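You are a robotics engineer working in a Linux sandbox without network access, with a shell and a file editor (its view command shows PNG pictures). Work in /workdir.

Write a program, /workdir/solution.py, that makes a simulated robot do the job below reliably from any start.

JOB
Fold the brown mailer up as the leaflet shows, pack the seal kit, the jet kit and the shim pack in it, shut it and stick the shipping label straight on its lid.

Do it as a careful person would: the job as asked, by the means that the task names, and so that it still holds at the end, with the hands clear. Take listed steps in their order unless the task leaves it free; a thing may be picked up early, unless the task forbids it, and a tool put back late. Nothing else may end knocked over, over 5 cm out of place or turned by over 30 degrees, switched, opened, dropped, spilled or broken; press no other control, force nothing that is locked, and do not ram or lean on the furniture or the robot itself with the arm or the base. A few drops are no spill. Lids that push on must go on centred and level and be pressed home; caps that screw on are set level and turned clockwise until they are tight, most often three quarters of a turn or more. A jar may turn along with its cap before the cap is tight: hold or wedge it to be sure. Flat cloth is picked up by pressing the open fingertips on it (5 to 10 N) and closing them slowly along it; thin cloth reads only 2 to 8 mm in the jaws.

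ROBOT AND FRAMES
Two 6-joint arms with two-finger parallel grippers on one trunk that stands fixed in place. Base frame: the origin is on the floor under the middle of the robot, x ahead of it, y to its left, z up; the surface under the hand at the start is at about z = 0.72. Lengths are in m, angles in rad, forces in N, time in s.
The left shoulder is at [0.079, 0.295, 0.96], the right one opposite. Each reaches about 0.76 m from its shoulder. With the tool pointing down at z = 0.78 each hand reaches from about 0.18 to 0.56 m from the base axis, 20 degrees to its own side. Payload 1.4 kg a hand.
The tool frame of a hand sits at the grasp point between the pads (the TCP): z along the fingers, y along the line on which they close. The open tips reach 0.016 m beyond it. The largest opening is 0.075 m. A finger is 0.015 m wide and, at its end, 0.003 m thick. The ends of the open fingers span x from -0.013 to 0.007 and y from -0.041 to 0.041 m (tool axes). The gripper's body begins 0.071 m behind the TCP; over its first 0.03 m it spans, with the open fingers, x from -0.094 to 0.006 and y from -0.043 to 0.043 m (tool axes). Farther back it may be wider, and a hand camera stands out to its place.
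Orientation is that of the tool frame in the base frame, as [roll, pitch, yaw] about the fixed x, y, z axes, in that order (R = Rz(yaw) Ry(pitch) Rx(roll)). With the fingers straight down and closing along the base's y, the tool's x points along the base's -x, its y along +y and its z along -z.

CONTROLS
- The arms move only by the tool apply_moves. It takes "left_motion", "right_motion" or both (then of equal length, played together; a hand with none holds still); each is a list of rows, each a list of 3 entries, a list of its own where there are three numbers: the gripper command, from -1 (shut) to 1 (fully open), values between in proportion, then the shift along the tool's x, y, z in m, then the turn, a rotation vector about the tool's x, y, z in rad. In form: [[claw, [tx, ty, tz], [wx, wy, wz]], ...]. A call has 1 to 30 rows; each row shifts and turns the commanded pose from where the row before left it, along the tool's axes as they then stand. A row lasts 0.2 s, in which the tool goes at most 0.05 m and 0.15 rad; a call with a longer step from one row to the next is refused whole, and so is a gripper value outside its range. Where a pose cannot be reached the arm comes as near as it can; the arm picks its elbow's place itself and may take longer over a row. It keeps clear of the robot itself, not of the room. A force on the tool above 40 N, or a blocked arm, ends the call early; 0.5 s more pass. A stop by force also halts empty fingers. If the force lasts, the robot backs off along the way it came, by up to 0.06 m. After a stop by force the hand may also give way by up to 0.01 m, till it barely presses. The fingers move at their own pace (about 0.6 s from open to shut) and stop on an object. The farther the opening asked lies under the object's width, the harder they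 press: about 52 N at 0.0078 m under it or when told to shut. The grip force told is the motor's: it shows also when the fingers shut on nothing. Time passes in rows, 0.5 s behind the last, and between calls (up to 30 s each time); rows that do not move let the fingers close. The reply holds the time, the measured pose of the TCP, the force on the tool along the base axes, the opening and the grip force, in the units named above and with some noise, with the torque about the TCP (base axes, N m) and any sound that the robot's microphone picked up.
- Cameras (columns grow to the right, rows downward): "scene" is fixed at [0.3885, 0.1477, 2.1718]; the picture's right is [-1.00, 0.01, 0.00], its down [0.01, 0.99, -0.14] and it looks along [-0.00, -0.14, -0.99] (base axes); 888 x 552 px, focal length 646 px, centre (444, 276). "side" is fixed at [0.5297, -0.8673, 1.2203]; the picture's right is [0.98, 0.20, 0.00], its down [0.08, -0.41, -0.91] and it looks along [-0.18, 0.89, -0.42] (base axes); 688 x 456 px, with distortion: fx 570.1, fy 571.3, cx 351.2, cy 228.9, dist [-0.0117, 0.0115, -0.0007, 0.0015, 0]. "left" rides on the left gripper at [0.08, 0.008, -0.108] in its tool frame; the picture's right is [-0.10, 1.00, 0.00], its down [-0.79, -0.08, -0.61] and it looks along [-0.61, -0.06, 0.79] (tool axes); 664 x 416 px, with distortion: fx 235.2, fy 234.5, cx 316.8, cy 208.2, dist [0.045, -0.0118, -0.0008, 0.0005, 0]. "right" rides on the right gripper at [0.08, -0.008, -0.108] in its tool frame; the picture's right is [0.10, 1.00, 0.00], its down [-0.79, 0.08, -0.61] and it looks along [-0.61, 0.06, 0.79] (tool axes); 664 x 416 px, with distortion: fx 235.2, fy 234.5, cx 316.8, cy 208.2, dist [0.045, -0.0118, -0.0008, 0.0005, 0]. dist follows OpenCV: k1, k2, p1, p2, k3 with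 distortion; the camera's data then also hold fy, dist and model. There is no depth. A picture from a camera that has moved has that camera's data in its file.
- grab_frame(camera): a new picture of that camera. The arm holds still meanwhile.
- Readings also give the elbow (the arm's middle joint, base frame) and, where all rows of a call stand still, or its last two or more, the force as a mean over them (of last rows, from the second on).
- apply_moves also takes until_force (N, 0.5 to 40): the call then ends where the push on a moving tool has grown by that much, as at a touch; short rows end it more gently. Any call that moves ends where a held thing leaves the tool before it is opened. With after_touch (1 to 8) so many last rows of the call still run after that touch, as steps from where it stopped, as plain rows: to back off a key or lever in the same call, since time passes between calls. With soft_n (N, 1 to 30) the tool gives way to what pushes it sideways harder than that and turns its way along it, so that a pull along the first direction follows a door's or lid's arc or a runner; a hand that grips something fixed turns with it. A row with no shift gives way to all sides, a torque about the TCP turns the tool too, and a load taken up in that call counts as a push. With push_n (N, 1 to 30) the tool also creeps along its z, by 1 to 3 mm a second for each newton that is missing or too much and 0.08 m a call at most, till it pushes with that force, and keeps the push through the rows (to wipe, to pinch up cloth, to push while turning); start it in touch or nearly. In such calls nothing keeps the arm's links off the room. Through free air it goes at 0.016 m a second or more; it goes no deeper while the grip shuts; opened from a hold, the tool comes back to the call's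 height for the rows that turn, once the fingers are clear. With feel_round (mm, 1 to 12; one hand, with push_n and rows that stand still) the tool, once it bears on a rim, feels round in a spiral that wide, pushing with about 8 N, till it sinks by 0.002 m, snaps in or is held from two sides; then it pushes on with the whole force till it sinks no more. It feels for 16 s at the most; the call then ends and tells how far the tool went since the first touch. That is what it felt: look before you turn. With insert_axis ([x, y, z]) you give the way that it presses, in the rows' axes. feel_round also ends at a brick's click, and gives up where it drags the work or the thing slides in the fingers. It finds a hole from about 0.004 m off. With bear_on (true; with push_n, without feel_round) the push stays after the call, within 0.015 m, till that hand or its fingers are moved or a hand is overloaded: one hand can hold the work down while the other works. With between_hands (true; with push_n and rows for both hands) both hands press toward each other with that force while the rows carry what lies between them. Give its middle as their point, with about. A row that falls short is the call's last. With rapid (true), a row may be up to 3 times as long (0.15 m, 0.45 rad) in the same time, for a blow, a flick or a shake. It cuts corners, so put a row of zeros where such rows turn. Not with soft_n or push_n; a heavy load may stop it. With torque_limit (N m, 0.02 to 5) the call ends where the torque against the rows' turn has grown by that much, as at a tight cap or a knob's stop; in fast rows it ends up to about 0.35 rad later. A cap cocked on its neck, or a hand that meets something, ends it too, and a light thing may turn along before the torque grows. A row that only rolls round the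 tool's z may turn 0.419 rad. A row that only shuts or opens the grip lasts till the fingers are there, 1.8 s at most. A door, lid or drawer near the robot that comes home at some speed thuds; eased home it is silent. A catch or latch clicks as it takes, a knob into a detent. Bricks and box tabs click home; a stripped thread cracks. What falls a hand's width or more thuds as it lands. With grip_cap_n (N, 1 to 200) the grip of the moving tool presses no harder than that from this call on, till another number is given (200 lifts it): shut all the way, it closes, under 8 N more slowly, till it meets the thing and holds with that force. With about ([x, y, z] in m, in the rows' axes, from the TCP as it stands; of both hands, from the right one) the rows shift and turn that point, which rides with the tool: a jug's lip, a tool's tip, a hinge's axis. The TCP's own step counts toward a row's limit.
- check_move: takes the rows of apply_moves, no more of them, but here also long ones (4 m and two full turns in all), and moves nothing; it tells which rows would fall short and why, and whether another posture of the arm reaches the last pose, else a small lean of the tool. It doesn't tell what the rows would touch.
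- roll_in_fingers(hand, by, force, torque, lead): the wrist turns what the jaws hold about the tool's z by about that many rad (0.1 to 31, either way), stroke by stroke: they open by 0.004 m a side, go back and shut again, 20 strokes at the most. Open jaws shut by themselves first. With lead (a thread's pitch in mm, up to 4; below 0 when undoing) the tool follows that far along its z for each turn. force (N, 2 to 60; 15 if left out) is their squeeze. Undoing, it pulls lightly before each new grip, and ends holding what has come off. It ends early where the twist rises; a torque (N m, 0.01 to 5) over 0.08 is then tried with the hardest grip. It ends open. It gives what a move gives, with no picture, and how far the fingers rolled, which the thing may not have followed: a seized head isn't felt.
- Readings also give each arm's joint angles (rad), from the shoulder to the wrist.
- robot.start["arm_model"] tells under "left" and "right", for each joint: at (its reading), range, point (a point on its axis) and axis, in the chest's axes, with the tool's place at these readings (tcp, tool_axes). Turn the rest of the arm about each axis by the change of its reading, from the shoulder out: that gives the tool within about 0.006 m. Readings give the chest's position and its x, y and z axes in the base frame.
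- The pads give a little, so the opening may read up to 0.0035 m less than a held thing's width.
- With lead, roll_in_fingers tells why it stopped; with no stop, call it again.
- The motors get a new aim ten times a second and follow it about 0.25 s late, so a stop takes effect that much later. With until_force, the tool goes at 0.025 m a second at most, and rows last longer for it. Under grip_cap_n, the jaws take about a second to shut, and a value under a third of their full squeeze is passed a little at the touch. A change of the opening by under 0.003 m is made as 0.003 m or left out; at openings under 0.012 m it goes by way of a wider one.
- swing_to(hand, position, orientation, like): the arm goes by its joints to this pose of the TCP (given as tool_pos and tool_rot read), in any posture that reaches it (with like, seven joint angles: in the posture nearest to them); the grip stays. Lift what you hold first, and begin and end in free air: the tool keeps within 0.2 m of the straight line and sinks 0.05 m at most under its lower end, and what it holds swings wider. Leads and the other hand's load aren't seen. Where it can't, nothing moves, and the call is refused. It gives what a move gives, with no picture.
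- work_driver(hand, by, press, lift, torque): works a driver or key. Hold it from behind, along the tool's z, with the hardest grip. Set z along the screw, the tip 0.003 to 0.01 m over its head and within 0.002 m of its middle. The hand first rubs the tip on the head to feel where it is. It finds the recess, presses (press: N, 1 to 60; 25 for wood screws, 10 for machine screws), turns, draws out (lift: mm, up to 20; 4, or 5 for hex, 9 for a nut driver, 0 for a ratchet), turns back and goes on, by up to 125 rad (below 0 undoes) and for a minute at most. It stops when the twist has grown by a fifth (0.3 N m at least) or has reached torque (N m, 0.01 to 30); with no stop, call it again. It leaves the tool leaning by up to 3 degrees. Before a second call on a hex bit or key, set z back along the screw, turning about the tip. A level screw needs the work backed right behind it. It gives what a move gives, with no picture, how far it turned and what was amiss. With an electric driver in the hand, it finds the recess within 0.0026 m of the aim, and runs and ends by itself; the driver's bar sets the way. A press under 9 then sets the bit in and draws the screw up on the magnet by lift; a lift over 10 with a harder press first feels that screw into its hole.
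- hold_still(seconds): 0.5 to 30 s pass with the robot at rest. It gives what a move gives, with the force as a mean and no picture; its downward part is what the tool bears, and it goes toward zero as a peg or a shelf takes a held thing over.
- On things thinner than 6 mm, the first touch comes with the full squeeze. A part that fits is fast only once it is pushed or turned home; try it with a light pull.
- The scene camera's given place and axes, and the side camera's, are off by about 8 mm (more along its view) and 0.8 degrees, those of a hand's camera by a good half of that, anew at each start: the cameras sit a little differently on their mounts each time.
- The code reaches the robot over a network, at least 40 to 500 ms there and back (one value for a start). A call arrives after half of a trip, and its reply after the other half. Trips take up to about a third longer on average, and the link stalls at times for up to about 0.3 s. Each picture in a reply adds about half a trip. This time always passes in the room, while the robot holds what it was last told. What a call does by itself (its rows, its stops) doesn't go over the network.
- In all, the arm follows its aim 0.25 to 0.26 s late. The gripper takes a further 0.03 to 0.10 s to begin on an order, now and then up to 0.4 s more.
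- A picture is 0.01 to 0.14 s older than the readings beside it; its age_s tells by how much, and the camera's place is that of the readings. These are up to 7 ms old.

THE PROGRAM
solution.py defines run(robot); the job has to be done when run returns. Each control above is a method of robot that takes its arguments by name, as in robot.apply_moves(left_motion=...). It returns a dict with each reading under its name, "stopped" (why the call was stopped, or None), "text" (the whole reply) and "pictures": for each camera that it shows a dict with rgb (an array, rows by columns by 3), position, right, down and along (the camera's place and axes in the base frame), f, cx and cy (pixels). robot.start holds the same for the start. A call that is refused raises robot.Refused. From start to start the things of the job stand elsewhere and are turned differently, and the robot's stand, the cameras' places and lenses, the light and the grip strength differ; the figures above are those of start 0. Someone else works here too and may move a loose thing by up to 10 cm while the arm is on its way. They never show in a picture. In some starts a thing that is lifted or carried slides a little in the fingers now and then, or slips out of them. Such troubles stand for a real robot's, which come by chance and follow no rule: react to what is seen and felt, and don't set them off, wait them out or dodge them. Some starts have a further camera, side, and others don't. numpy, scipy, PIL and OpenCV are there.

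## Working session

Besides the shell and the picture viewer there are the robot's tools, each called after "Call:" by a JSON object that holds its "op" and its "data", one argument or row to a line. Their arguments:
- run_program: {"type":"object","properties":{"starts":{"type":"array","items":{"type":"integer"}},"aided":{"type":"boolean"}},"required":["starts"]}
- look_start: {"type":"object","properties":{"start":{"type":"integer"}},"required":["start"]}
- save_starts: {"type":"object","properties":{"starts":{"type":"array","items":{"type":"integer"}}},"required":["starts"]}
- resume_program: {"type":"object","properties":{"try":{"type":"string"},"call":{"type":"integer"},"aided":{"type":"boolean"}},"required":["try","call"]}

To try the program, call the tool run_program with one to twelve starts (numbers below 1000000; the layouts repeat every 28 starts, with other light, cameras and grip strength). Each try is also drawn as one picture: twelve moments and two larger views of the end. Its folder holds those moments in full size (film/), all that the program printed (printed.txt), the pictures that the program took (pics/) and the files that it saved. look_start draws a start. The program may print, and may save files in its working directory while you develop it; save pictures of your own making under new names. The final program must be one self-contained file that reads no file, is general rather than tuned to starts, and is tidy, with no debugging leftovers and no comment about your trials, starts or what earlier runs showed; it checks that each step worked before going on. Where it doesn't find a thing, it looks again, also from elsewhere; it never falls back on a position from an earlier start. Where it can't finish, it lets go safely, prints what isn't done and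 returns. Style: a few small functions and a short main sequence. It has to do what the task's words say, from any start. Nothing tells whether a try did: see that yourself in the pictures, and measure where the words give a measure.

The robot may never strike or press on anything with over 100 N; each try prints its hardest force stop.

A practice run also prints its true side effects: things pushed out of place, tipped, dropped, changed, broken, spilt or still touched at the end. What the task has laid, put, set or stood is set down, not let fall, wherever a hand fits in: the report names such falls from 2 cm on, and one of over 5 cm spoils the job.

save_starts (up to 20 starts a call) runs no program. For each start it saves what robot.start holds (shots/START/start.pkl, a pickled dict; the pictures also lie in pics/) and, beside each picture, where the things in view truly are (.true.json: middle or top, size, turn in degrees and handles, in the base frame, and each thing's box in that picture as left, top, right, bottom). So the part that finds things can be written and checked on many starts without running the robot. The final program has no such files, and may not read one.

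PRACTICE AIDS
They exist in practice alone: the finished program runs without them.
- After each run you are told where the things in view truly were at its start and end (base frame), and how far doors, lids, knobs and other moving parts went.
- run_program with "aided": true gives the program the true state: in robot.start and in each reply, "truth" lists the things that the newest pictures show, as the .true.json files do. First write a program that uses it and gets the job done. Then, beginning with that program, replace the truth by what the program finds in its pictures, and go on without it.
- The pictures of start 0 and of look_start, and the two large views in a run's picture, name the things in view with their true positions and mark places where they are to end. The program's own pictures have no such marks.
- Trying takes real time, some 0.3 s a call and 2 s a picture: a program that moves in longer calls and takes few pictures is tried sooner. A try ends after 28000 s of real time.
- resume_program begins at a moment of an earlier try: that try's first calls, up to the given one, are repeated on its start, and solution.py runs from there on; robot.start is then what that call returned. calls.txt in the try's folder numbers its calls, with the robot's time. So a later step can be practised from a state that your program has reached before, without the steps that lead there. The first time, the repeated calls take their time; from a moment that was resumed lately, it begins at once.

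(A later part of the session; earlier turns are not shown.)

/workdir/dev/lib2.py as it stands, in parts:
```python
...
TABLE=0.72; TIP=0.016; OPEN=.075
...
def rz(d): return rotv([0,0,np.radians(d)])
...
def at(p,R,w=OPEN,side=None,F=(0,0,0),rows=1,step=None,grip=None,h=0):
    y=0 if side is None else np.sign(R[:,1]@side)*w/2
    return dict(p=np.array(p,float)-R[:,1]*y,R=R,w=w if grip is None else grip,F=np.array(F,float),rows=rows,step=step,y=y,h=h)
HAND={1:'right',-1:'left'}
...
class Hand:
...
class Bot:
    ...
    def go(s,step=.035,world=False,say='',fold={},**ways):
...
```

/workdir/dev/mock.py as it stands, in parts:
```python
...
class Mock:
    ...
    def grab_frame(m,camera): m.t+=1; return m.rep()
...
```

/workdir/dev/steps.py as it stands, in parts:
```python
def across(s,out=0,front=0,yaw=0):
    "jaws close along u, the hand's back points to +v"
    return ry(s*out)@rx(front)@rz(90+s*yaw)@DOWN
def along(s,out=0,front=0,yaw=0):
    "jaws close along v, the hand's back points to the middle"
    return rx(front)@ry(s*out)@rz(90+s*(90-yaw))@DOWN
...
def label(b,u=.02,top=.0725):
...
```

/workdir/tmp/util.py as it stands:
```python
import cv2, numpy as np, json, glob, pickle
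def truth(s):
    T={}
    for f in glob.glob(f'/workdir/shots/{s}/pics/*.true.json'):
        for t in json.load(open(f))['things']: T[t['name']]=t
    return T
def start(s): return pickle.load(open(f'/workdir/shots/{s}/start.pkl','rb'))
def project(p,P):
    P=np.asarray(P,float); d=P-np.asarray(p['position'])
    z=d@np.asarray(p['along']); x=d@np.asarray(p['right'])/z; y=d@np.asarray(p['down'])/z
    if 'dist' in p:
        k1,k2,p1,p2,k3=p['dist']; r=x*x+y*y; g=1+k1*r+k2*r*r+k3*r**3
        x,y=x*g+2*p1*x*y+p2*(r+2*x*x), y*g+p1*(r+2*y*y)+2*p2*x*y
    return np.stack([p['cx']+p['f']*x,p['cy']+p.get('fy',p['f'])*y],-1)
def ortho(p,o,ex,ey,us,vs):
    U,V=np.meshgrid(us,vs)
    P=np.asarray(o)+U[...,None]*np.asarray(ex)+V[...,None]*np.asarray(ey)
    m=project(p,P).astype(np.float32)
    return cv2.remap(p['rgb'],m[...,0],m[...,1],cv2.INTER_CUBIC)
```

View /workdir/tmp/o.png

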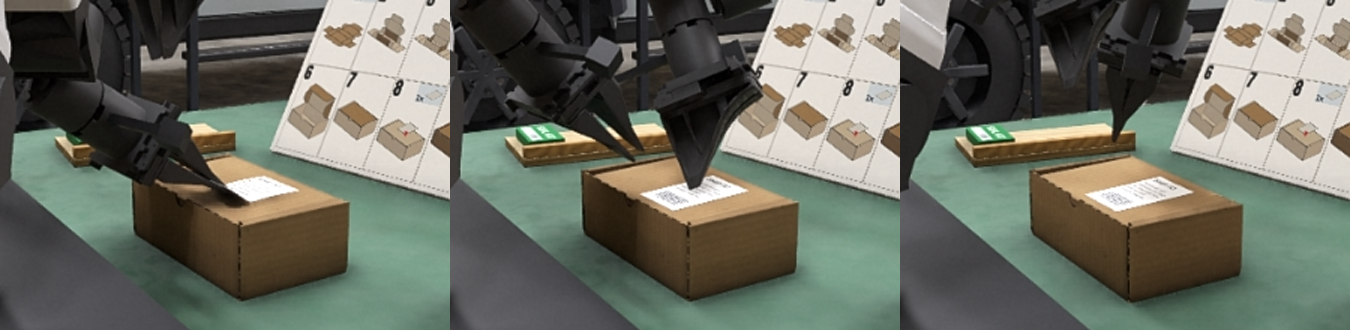

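View /workdir/runs/070_start24/film/11_515s.png

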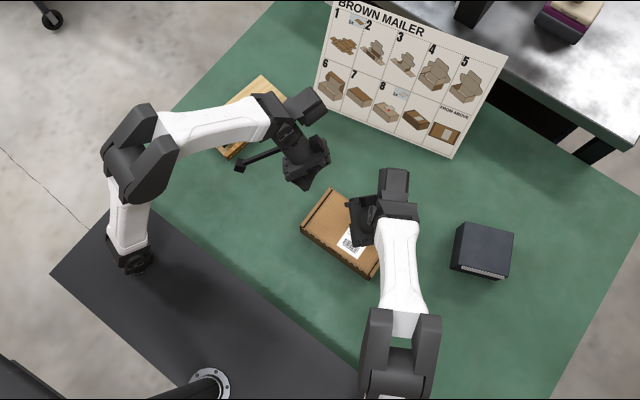

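```bash
cd /workdir
cat tmp/lay2.py; python3 - <<'E'
import sys; sys.path.insert(0,'tmp')
from util import *
for s in range(28):
    st=start(s); p=st['pictures']['scene']; T=truth(s)
    f=lambda n:(np.round(T[n]['centre'][:2],2).tolist(),round(T[n]['yaw'])) if n in T else None
    print(s,np.round(p['position'],2),np.round(p['along'],2),round(p['f']),p['rgb'].shape[:2],'dist' in p,'side' in st['pictures'],f('brown mailer'),f('parts order board'),f('label feeder'))
E
```

```text
import sys; sys.path.insert(0,'/workdir/tmp')
from lay import *
ims=[]
for s in range(28):
    p=start(s)['pictures']['scene']; k=200
    us=np.arange(-.75,.75,1/k); vs=np.arange(-1.0,-.05,1/k)
    im=np.ascontiguousarray(ortho(p,(0,0,.72),(0,-1,0),(-1,0,0),us,vs)[...,::-1])
    px=lambda P:np.stack([(.75-P[:,1])*k,(1.0-P[:,0])*k],1).round().astype(np.int32)
    cv2.polylines(im,[px(place(OUT,(.38,0),-90))],True,(255,255,0),1)
    cv2.putText(im,str(s),(3,18),0,.6,(0,0,255),2); ims.append(im)
ims+=[ims[0]*0]*2
cv2.imwrite('/workdir/tmp/a.png',np.vstack([np.hstack(ims[i:i+6]) for i in range(0,30,6)]))
0 [0.39 0.15 2.17] [-0.   -0.14 -0.99] 646 (552, 888) False True ([0.29, -0.09], -71) ([0.42, 0.31], -64) None
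1 [0.05 0.21 2.13] [ 0.32 -0.14 -0.94] 758 (552, 888) False True ([0.36, 0.07], -83) None None
2 [-0.01 -0.12  2.12] [ 0.34  0.1  -0.94] 758 (552, 888) False True ([0.42, -0.14], -58) None None
3 [0.2  0.27 1.73] [ 0.15 -0.25 -0.96] 418 (552, 888) False True ([0.28, -0.1], -89) ([0.37, 0.31], 88) None
4 [0.28 0.27 1.79] [ 0.2  -0.31 -0.93] 495 (552, 888) False True ([0.4, -0.19], -73) None None
5 [0.54 0.18 1.81] [-0.21 -0.16 -0.97] 506 (552, 888) False True ([0.32, 0.02], -119) None None
6 [0.3  0.07 1.81] [ 0.14 -0.03 -0.99] 590 (552, 888) False True ([0.36, -0.08], -72) None None
7 [0.2  0.03 1.87] [ 0.24  0.07 -0.97] 643 (552, 888) False True ([0.37, 0.05], -71) None ([0.55, -0.3], -112)
8 [ 0.12 -0.14  1.8 ] [ 0.24  0.11 -0.97] 587 (552, 888) False True ([0.3, -0.05], -68) None None
9 [0.25 0.28 1.76] [ 0.15 -0.37 -0.92] 553 (552, 888) False True ([0.34, -0.15], -90) None None
10 [ 0.24 -0.22  1.77] [ 0.16  0.17 -0.97] 539 (552, 888) False True ([0.29, 0.0], -63) ([0.45, 0.34], 16) None
11 [0.14 0.41 2.11] [ 0.26 -0.3  -0.92] 736 (552, 888) False True ([0.42, -0.12], -88) None None
12 [0.19 0.12 1.84] [ 0.27 -0.18 -0.95] 506 (552, 888) False True ([0.47, -0.16], -124) None None
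13 [0.27 0.09 1.78] [ 0.19 -0.05 -0.98] 532 (552, 888) False True ([0.33, 0.06], -73) ([0.46, 0.38], 4) None
14 [0.08 0.   2.14] [ 0.3  -0.01 -0.95] 758 (552, 888) False True ([0.43, -0.16], -93) None None
15 [ 0.23 -0.05  1.75] [ 0.18  0.03 -0.98] 608 (552, 888) False True ([0.35, -0.04], -70) ([0.46, 0.36], -51) None
16 [ 0.03 -0.16  2.03] [ 0.28  0.05 -0.96] 758 (552, 888) False True ([0.31, -0.21], -84) ([0.38, 0.15], -23) None
17 [ 0.17 -0.16  1.76] [ 0.18  0.13 -0.98] 507 (552, 888) False True ([0.26, -0.08], -77) ([0.5, 0.26], -78) None
18 [ 0.2  -0.3   1.72] [ 0.32  0.24 -0.92] 593 (552, 888) False True ([0.41, -0.13], -58) ([0.52, 0.24], 5) None
19 [0.2  0.05 1.84] [ 0.15 -0.01 -0.99] 601 (552, 888) False True ([0.24, -0.17], -88) None None
20 [0.26 0.01 1.84] [ 0.19 -0.07 -0.98] 535 (552, 888) False True ([0.31, -0.13], -91) None None
21 [0.22 0.02 1.84] [ 0.16  0.04 -0.99] 603 (552, 888) False True ([0.3, 0.01], -113) None None
22 [ 0.16 -0.05  1.82] [ 0.24  0.02 -0.97] 637 (552, 888) False True ([0.37, -0.22], -84) None None
23 [-0.1   0.27  2.12] [ 0.31 -0.28 -0.91] 758 (552, 888) False True ([0.31, -0.12], -122) None None
24 [ 0.18 -0.11  1.82] [ 0.23  0.18 -0.96] 607 (552, 888) False True ([0.38, -0.02], -99) ([0.51, 0.4], 172) ([0.56, -0.31], -68)
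25 [0.27 0.36 1.74] [ 0.15 -0.3  -0.94] 503 (552, 888) False True ([0.3, 0.02], -87) None None
26 [0.19 0.01 1.82] [ 0.22 -0.06 -0.97] 558 (552, 888) False True ([0.27, -0.16], -80) None None
27 [0.16 0.01 1.81] [ 0.26  0.   -0.97] 632 (552, 888) False True ([0.36, -0.11], -78) None None
```

```bash
cd /workdir && cat tmp/lay.py | head -30; sed -i 's/(.38,0),-90/(.30,0),-90/' tmp/lay2.py && python3 tmp/lay2.py
```

```text
import sys; sys.path.insert(0,'/workdir/tmp')
from util import *
half=[(0.0105,-.1325),(.100,-.1325),(.134,-.130),(.158,-.116),(.158,-.0645),(.2535,-.056),(.2535,.056),(.158,.0645),(.158,.116),(.134,.13),(.0925,.1345),(.125,.150),(.154,.187),(.154,.223),(.0925,.2435),(.0873,.298),(.069,.316)]
OUT=np.array(half+[(-u,v) for u,v in half[::-1]])
def place(P,c,yaw):
    a=np.radians(yaw); return np.array(c[:2])+P@np.array([[np.cos(a),np.sin(a)],[-np.sin(a),np.cos(a)]])
def rect(t): 
    a,b=t['size'][:2]; return place(np.array([[a,b],[-a,b],[-a,-b],[a,-b]])/2,t['centre'],t['yaw'])
if __name__=='__main__':
    names=set()
    ims=[]
    for s in range(28):
        T=truth(s); names|=set(T)
        im=np.full((230,300,3),255,np.uint8); px=lambda P:np.stack([150-P[:,1]*220,225-(P[:,0]-.05)*220],1).round().astype(np.int32)
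        cv2.fillPoly(im,[px(np.array([[0,.6],[.15,.6],[.15,-.6],[0,-.6]]))],(200,200,200))
        m=T['brown mailer']; cv2.fillPoly(im,[px(place(OUT,m['centre'],m['yaw']))],(120,170,220))
        for n,t in T.items():
            if n.startswith('brown') or 'size' not in t or 'centre' not in t or 'yaw' not in t: continue
            cv2.polylines(im,[px(rect(t))],True,(0,0,0) if 'kit' not in n else (0,0,255),1)
        cv2.polylines(im,[px(place(OUT,(.38,0),-90))],True,(0,160,0),1)
        cv2.putText(im,str(s),(3,18),0,.6,(0,0,0),2); cv2.rectangle(im,(0,0),(299,229),(0,0,0)); ims.append(im)
    print([n for n in names if not n.startswith('brown')])
    ims+=[ims[0]*0]*2
    cv2.imwrite('/workdir/tmp/a.png',np.vstack([np.hstack(ims[i:i+6]) for i in range(0,30,6)]))
```

View /workdir/tmp/a.png

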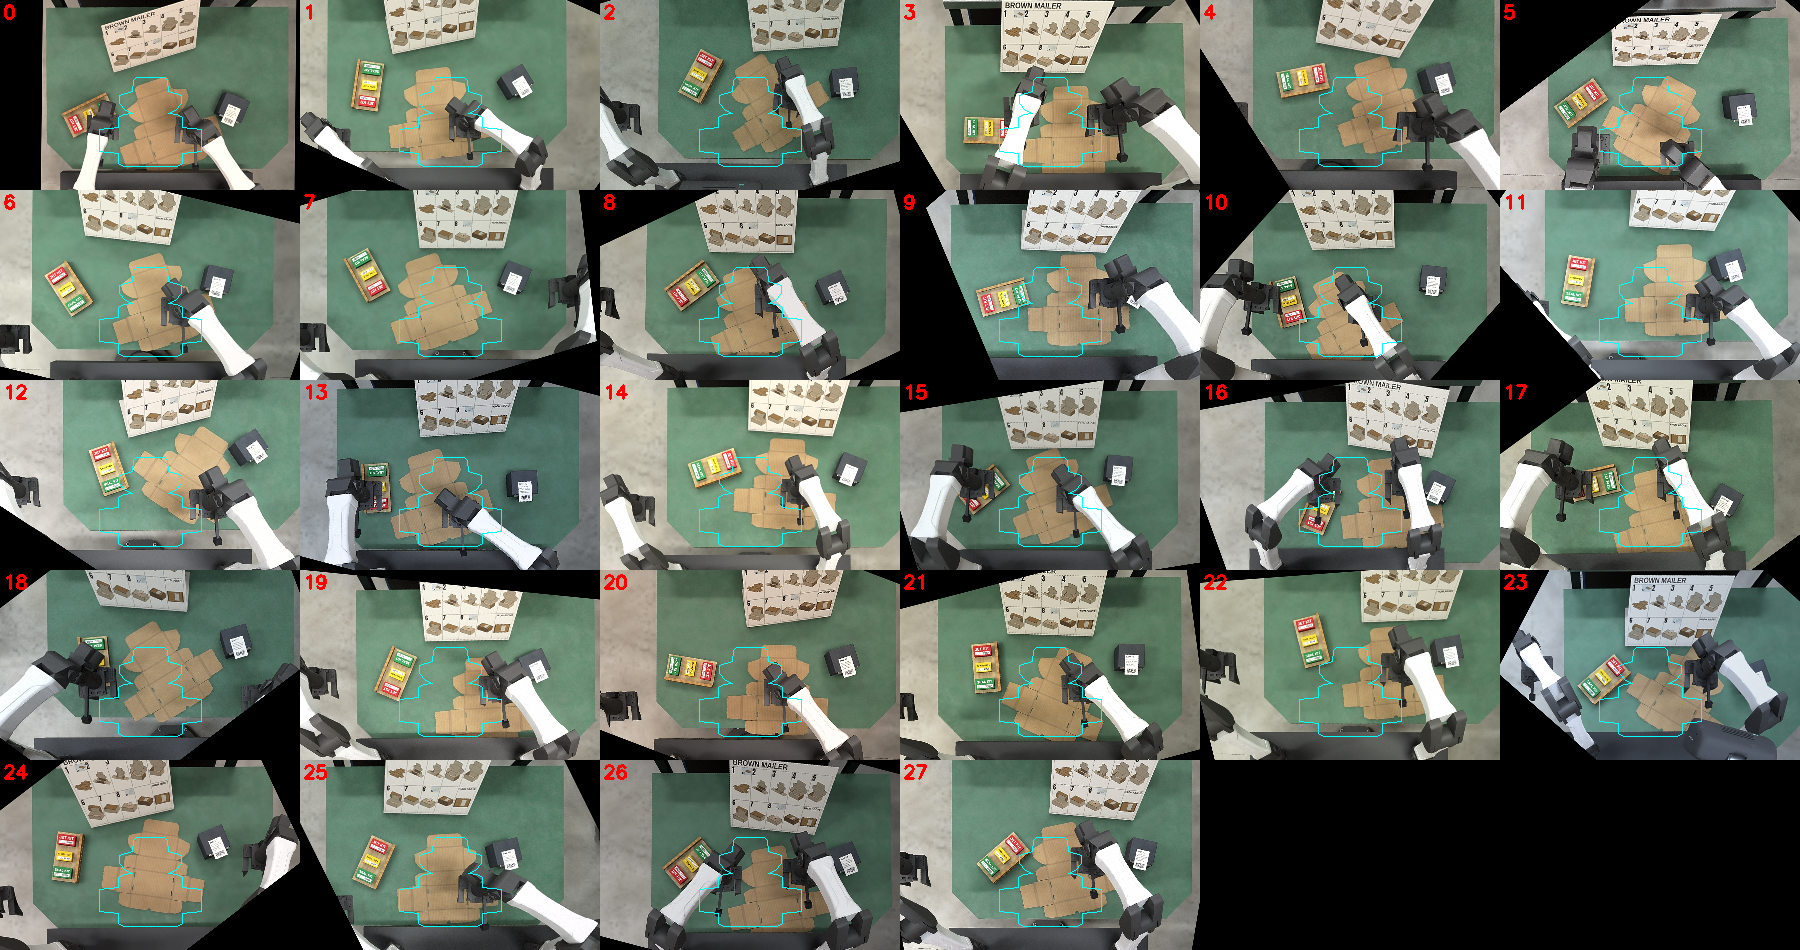

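```bash
cd /workdir
cat tmp/pnp.py tmp/cal.py; python3 -c "
import sys; sys.path.insert(0,'tmp')
from util import *
st=start(3); print(st.keys()); print({k:(v if k!='rgb' else v.shape) for k,v in st['pictures']['left'].items()}); print(st['text'][:1500])
for s in range(28): st=start(s); print(s,np.round(st['left_tool_pos'],2),np.round(st['left_tool_rot'],1),np.round(st['right_tool_pos'],2),np.round(st['right_tool_rot'],1),np.round(st['chest position'],3))"
```

```text
import sys; sys.path.insert(0,'/workdir/tmp')
from util import *; from kin import *
from scipy.optimize import least_squares
from scipy.ndimage import map_coordinates
np.set_printoptions(linewidth=200,suppress=True,precision=4)
half=[(0.0105,-.1325),(.100,-.1325),(.100,-.130),(.134,-.130),(.158,-.116),(.158,-.067),(.1555,-.0645),(.1555,-.0625),(.1743,-.0625),(.1743,-.0595),(.2505,-.056),(.2505,-.0455),(.2535,-.043),(.2535,-.022),(.2505,-.0195)]
half=half+[(u,-v) for u,v in half[::-1] if v>-.1301 and not(u==.1)]+[(.100,.130),(.0925,.1345),(.110,.1405),(.125,.150),(.141,.167),(.154,.187),(.154,.223),(.0925,.2435),(.0915,.2511),(.0873,.2511),(.0873,.298),(.085,.307),(.079,.3135),(.069,.316)]
OUT=np.array(half+[(-u,v) for u,v in half[::-1]])
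def samples(poly,step=.004):
    P=[];N=[];I=[]
    for i,(a,b) in enumerate(zip(poly[:-1],poly[1:])):
        L=np.linalg.norm(b-a)
        if L<.008: continue
        t=(b-a)/L
        for s in np.arange(.003,L-.002,step): P.append(a+t*s);N.append([t[1],-t[0]]);I.append(i)
    return np.array(P),np.array(N),np.array(I)
SP,SN,SI=samples(OUT)
def feat(rgb):
    f=rgb.astype(np.float32); return f[...,0]-f[...,1], f
def cam(p,x):
    q=dict(p); R=rotv(x[3:]); q['position']=np.array(p['position'])+x[:3]
    for k in('right','down','along'): q[k]=R@np.array(p[k])
    return q
def edges(p,P,N,reach):
    a=project(p,P); b=project(p,P+N*.001); T=project(p,P+np.cross(N,[0,0,1])*.001)-a
    n=np.stack([T[:,1],-T[:,0]],1); n/=np.linalg.norm(n,axis=1)[:,None]; n*=np.sign(((b-a)*n).sum(1))[:,None]
    s=np.arange(-reach-4,reach+4.01,.5); X=a[:,None]+n[:,None]*s[None,:,None]
    rgb=p['rgb'].astype(np.float32)
    c=np.stack([map_coordinates(rgb[...,k],[X[...,1]-.5,X[...,0]-.5],order=1,cval=0) for k in range(3)],-1)
    rg=np.log((c[...,0]+4)/(c[...,1]+4))
    k=6; W=len(s)
    ins=np.stack([rg[:,i-k-2:i-2].mean(1) for i in range(8,W-8)],1); out=np.stack([rg[:,i+3:i+k+3].mean(1) for i in range(8,W-8)],1)
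    g=np.stack([rg[:,i-2:i].mean(1)-rg[:,i+1:i+3].mean(1) for i in range(8,W-8)],1)
    sc=np.where((ins>.08)&(out<-.15),g,0); j=sc.argmax(1); r=np.arange(len(j)); ok=sc[r,j]>.08
    ok&=((P-p['position'])@p['along']>.03)
    # subpixel: integral of normalised profile
    d=np.zeros(len(j))
    for i in np.where(ok)[0]:
        w=rg[i,j[i]+4:j[i]+13]; t=np.clip((w-out[i,j[i]])/(ins[i,j[i]]-out[i,j[i]]),0,1); d[i]=s[j[i]+4]+(t.sum()-.5)*.5
    return a+n*d[:,None],n,ok
def pnp(p,o,yaw,x=None,reaches=(30,20,12,6,4,3)):
    Rm=rotv([0,0,yaw]); N=np.c_[SN,0*SN[:,0]]@Rm.T; P0=np.c_[SP,0*SP[:,0]]@Rm.T+[o[0],o[1],0]
    x=np.zeros(6) if x is None else x
    for reach in reaches:
        q=cam(p,x); P=P0.copy(); P[:,2]=np.where(((q['position']-P)*N).sum(1)>0,.7205,.7228)
        e,n,ok=edges(q,P,N,reach)
        f=lambda x: np.r_[((project(cam(p,x),P[ok])-e[ok])*n[ok]).sum(1),x[:3]/.03,x[3:]/.15]
        s=least_squares(f,x,loss='cauchy',f_scale=max(.5,reach/6)); x=s.x
    res=f(x)[:-6]; cov=np.linalg.inv(s.jac.T@s.jac)
    return x,res,ok,np.sqrt(np.diag(cov)),P,e,n
def draw(p,o,yaw,sc=2):
    im=cv2.resize(p['rgb'][...,::-1].copy(),None,fx=sc,fy=sc,interpolation=cv2.INTER_CUBIC)
    P=np.c_[SP,0*SP[:,0]]@rotv([0,0,yaw]).T+[o[0],o[1],.7228]; P=P[(P-p['position'])@p['along']>.03]
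    for a in project(p,P):
        if abs(a).max()<3000: cv2.circle(im,(int(a[0]*sc),int(a[1]*sc)),1,(0,0,255),-1)
    return im
if __name__=='__main__':
    D=pickle.load(open('runs/005_start24/data.pkl','rb')); o=(.377,-.019); yaw=np.radians(-99); ims=[]; out=[]
    for h,r,p,c in D:
        if p is None: continue
        x,res,ok,sd,P,e,n=pnp(p,o,yaw)
        print(h,ok.sum(),round(np.median(abs(res)),2),np.round(x[:3]*1000,1),np.round(np.degrees(x[3:]),2),np.round(sd[:3]*1000,1), r and np.round(r[h+'_joint angles'],2))
        out.append((h,r,p,x,sd,res,ok)); ims.append(draw(cam(p,x),o,yaw,1))
    pickle.dump(out,open('tmp/pnp.pkl','wb'))
    cv2.imwrite('tmp/a.png',np.vstack([np.hstack(ims[i:i+3]) for i in (0,6,18)]))
import sys; sys.path.insert(0,'/workdir/tmp')
from pnp import *
out=pickle.load(open('tmp/pnp.pkl','rb')); st=start(24)
def pose(r,h): return np.array(r[h+'_tool_pos']), Rot.from_euler('xyz',r[h+'_tool_rot']).as_matrix()
K=[0,1,3,4,5,6]
for h in('right','left'):
    arm=Arm(st,h); D=[d for d in out if d[0]==h]
    Q=np.array([np.array(d[1][h+'_joint angles'])[K] for d in D]); dirs=np.sign(np.diff(np.vstack([arm.at,Q]),axis=0))
    q0=Q.mean(0)
    for name,use in(('off+tool+world',[1,1,0,0,0]),('+sag',[1,1,1,0,0]),('+gain',[1,1,0,1,0]),('+lash',[1,1,0,0,1]),('+sag+lash',[1,1,1,0,1])):
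        def f(y):
            res=[]
            for d,q,di in zip(D,Q,dirs):
                p,R,P,A=arm.fk(q,True); c=d[2]['position']
                m=[(P[2],1.5),(P[3],1.0),(P[5]+R[:,2]*.04,.9)]; first=[2,3,6]
                tau=np.array([sum(mm*9.8*np.cross(pp-P[j],[0,0,-1])@A[j] for (pp,mm),k in zip(m,first) if j<k) for j in range(6)])
                dq=y[:6]*use[0]+use[2]*y[12:18]*tau*.1+use[3]*y[18:24]*(q-q0)+use[4]*y[27:33]*di*.3
                w=A.T@dq+use[1]*R@y[9:12]*.2+[0,0,y[26]*.2]; v=np.cross(A,c-P).T@dq+use[1]*R@y[6:9]*.1+[y[24]*.03,y[25]*.03,0]+np.cross([0,0,y[26]*.2],c-[.377,-.019,0])
                x=d[3]; e=np.r_[v,w]-x
                tip=e[:3]+np.cross(e[3:],p+R[:,2]*.1-c)
                res.append(np.r_[tip*1000,np.degrees(e[3:])*3])
            return np.r_[np.ravel(res),y*20]
        s=least_squares(f,np.zeros(33)); r=f(s.x)[:-33].reshape(-1,6); y=s.x
        print(h,name,np.round(r[:,:3].std(0),2),np.round(r[:,3:].std(0)/3,2),'off',np.round(np.degrees(y[:6]),2),'tool',np.round(y[6:9]*100,1),np.round(np.degrees(y[9:12])*.2,2),'sag',np.round(np.degrees(y[12:18])*.1,2),'gain',np.round(y[18:24],3),'w',np.round(y[24:27]*[30,30,11.4],1),'lash',np.round(np.degrees(y[27:])*.3,2))
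dict_keys(['stopped', 'text', 'time_s', 'left_tool_pos', 'left_tool_rot', 'left_force', 'left_moment', 'left_grip_width', 'left_gripper_force', 'left_joint angles', 'left_elbow', 'right_tool_pos', 'right_tool_rot', 'right_force', 'right_moment', 'right_grip_width', 'right_gripper_force', 'right_joint angles', 'right_elbow', 'chest position', 'chest axes', 'pictures', 'arm_model'])
{'position': array([0.2696, 0.1912, 1.0629]), 'right': array([ 0.0977,  0.9952, -0.0025]), 'down': array([ 0.7874, -0.0757,  0.6118]), 'along': array([ 0.6087, -0.0617, -0.791 ]), 'f': 235.2, 'cx': 316.8, 'cy': 208.2, 'fy': 234.5, 'dist': array([ 0.045 , -0.0118, -0.0008,  0.0005,  0.    ]), 'model': 'radial', 'age_s': 0.048, 'rgb': (416, 664, 3)}
time_s: 0.0
left_tool_pos: [0.3502, 0.1832, 0.9562]
left_tool_rot: [-3.138, 0.0, -3.141]
left_force: [0.1, -0.5, 0.1]
left_moment: [-0.01, -0.01, -0.01]
left_grip_width: 0.0749
left_gripper_force: 0.0
left_joint angles: [0.335, 0.316, 0.0, 1.553, 1.272, 1.567, 0.335]
left_elbow: [0.156, 0.2659, 1.2111]
right_tool_pos: [0.3148, -0.1055, 0.9835]
right_tool_rot: [-3.135, -0.014, -3.14]
right_force: [-0.4, 0.5, -0.2]
right_moment: [0.01, 0.05, 0.01]
right_grip_width: 0.0749
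right_gripper_force: 0.1
right_joint angles: [0.576, 0.342, 0.0, 1.412, 1.401, 1.569, 0.574]
right_elbow: [0.151, -0.2411, 1.2088]
chest position: [-0.0, 0.0, 0.9598]
chest axes: [[1.0, 0.0, 0.0], [0.0, 1.0, 0.0], [0.0, 0.0, 1.0]]
0 [0.32 0.23 0.97] [ 3.1  0.  -3.1] [ 0.31 -0.11  0.99] [ 3.1 -0.  -3.1] [0.   0.   0.96]
1 [0.2  0.52 0.97] [ 3.1 -0.   3.1] [ 0.27 -0.    0.94] [ 3.1 -0.  -3.1] [-0.   -0.    0.96]
2 [0.26 0.46 1.01] [ 3.1  0.  -3.1] [ 0.36 -0.16  0.94] [3.1 0.  3.1] [-0.    0.    0.96]
3 [0.35 0.18 0.96] [-3.1  0.  -3.1] [ 0.31 -0.11  0.98] [-3.1 -0.  -3.1] [-0.    0.    0.96]
4 [0.34 0.5  0.94] [ 3.1 -0.  -3.1] [ 0.3  -0.15  0.99] [ 3.1 -0.   3.1] [ 0.   -0.    0.96]
5 [0.32 0.28 1.03] [-3.1 -0.   3.1] [ 0.27 -0.04  0.94] [ 3.1 -0.  -3.1] [-0.    0.    0.96]
6 [0.22 0.51 0.97] [ 3.1 -0.  -3.1] [ 0.32 -0.08  0.96] [-3.1  0.  -3.1] [-0.    0.    0.96]
7 [0.2  0.52 1.01] [ 3.1 -0.  -3.1] [ 0.38 -0.43  0.93] [-3.1 -0.   3.1] [ 0.   -0.    0.96]
8 [0.3  0.55 0.94] [ 3.1 -0.  -3.1] [ 0.31 -0.12  0.97] [ 3.1 -0.  -3.1] [-0.   -0.    0.96]
9 [0.27 0.45 1.01] [ 3.1  0.  -3.1] [ 0.37 -0.15  0.94] [-3.1 -0.   3.1] [-0.   -0.    0.96]
10 [0.36 0.3  0.94] [ 3.1 -0.   3.1] [ 0.32 -0.09  0.94] [ 3.1 -0.  -3.1] [ 0.   -0.    0.96]
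11 [0.3  0.56 0.94] [ 3.1  0.  -3.1] [ 0.32 -0.1   0.98] [ 3.1 -0.  -3.1] [0.   0.   0.96]
12 [0.35 0.5  0.94] [ 3.1  0.  -3.1] [ 0.29 -0.17  0.99] [ 3.1 -0.   3.1] [-0.   -0.    0.96]
13 [0.34 0.34 0.96] [ 3.1 -0.   3.1] [ 0.27 -0.    0.94] [ 3.1 -0.  -3.1] [ 0.   -0.    0.96]
14 [0.28 0.44 0.99] [ 3.1 -0.  -3.1] [ 0.36 -0.17  0.94] [ 3.1 -0.  -3.1] [0.   0.   0.96]
15 [0.38 0.28 0.94] [ 3.1 -0.  -3.1] [ 0.32 -0.08  0.94] [-3.1  0.  -3.1] [ 0.   -0.    0.96]
16 [0.33 0.07 0.94] [-3.1  0.   3.1] [ 0.32 -0.23  1.02] [3.1 0.  3.1] [-0.   -0.    0.96]
17 [0.37 0.22 0.94] [-3.1  0.   3.1] [ 0.37 -0.13  0.94] [-3.1  0.  -3.1] [-0.   -0.    0.96]
18 [0.32 0.09 0.94] [-3.1 -0.   3.1] [ 0.26 -0.47  0.99] [-3.1  0.   3.1] [-0.   -0.    0.96]
19 [0.34 0.52 0.94] [ 3.1  0.  -3.1] [ 0.3  -0.15  0.97] [3.1 0.  3.1] [-0.    0.    0.96]
20 [0.26 0.47 0.99] [ 3.1  0.  -3.1] [ 0.32 -0.11  0.94] [ 3.1 -0.  -3.1] [-0.   -0.    0.96]
21 [0.27 0.58 0.94] [ 3.1 -0.  -3.1] [ 0.32 -0.08  0.94] [ 3.1 -0.  -3.1] [0.   0.   0.96]
22 [0.36 0.48 0.93] [ 3.1  0.  -3.1] [ 0.35 -0.19  0.96] [ 3.1 -0.  -3.1] [-0.   -0.    0.96]
23 [0.34 0.51 0.94] [ 3.1  0.  -3.1] [ 0.3  -0.14  0.98] [ 3.1 -0.   3.1] [ 0.   -0.    0.96]
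24 [0.22 0.51 0.97] [ 3.1  0.  -3.1] [ 0.37 -0.45  0.93] [-3.1 -0.   3.1] [0.   0.   0.96]
25 [0.2  0.52 0.98] [ 3.1 -0.  -3.1] [0.27 0.01 0.94] [ 3.1 -0.  -3.1] [0.   0.   0.96]
26 [0.32 0.09 0.94] [-3.1  0.   3.1] [ 0.35 -0.19  0.94] [ 3.1 -0.   3.1] [-0.    0.    0.96]
27 [0.34 0.52 0.94] [ 3.1  0.  -3.1] [ 0.37 -0.14  0.94] [ 3.1 -0.  -3.1] [-0.   -0.    0.96]
```

```bash
cd /workdir && cat > /tmp/m.py <<'E'
def run(robot):
    b=Bot.__new__(Bot); b.robot=robot; b.r=robot.start; b.seen={}; b.fold={}
    b.H={h:Hand(robot.start,h,[0]*6) for h in('left','right')}; b.o=np.array([.33,0,TABLE]); b.M=rz(-90)
    PO=lambda s:[(.25,0,.17,along(s,20)),(.2,-.02,.13,across(s,10,10)),(.15,0,.10,across(s,0,35)),(.22,0,.11,across(s,40,25)),(.15,.08,.14,along(s,57)),(.14,-.06,.10,along(s,10,-10)),
      (.3,.1,.12,along(s,10,10,45)),(.14,.12,.2,along(s,35,0,45)),(.35,.05,.12,along(s,0,0,0)),(.13,-.02,.08,along(s,20,-35)),(.25,.18,.12,along(s,-5,25,20)),(.14,.05,.22,along(s,40,30)),(.18,.13,.1,across(s,0,20)),(.3,-.03,.2,along(s,25,-10,30)),(.25,0,.17,along(s,20))]
    D=[]
    for i in range(15):
        b.go(**{h:[at((s*u,v,z),R,.075 if i%3 else 0),at((s*u,v,z),R,.075 if i%3 else 0,rows=2)] for s,h in HAND.items() for u,v,z,R in[PO(s)[i]]})
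        D.append({k:v for k,v in b.r.items() if k not in('text','watch')}); D[-1]['cmd']={h:H.cmd for h,H in b.H.items()}
        if i in(0,14): D.append(robot.grab_frame(camera='scene'))
    if 'watch' not in b.r:
        print([list(d['pictures']) for d in D[:3]],[k for k in D[1]]); pickle.dump((robot.start,D),open('data.pkl','wb'))
E
dev/mk < /tmp/m.py
```

```text
mock time 46 calls 15
```

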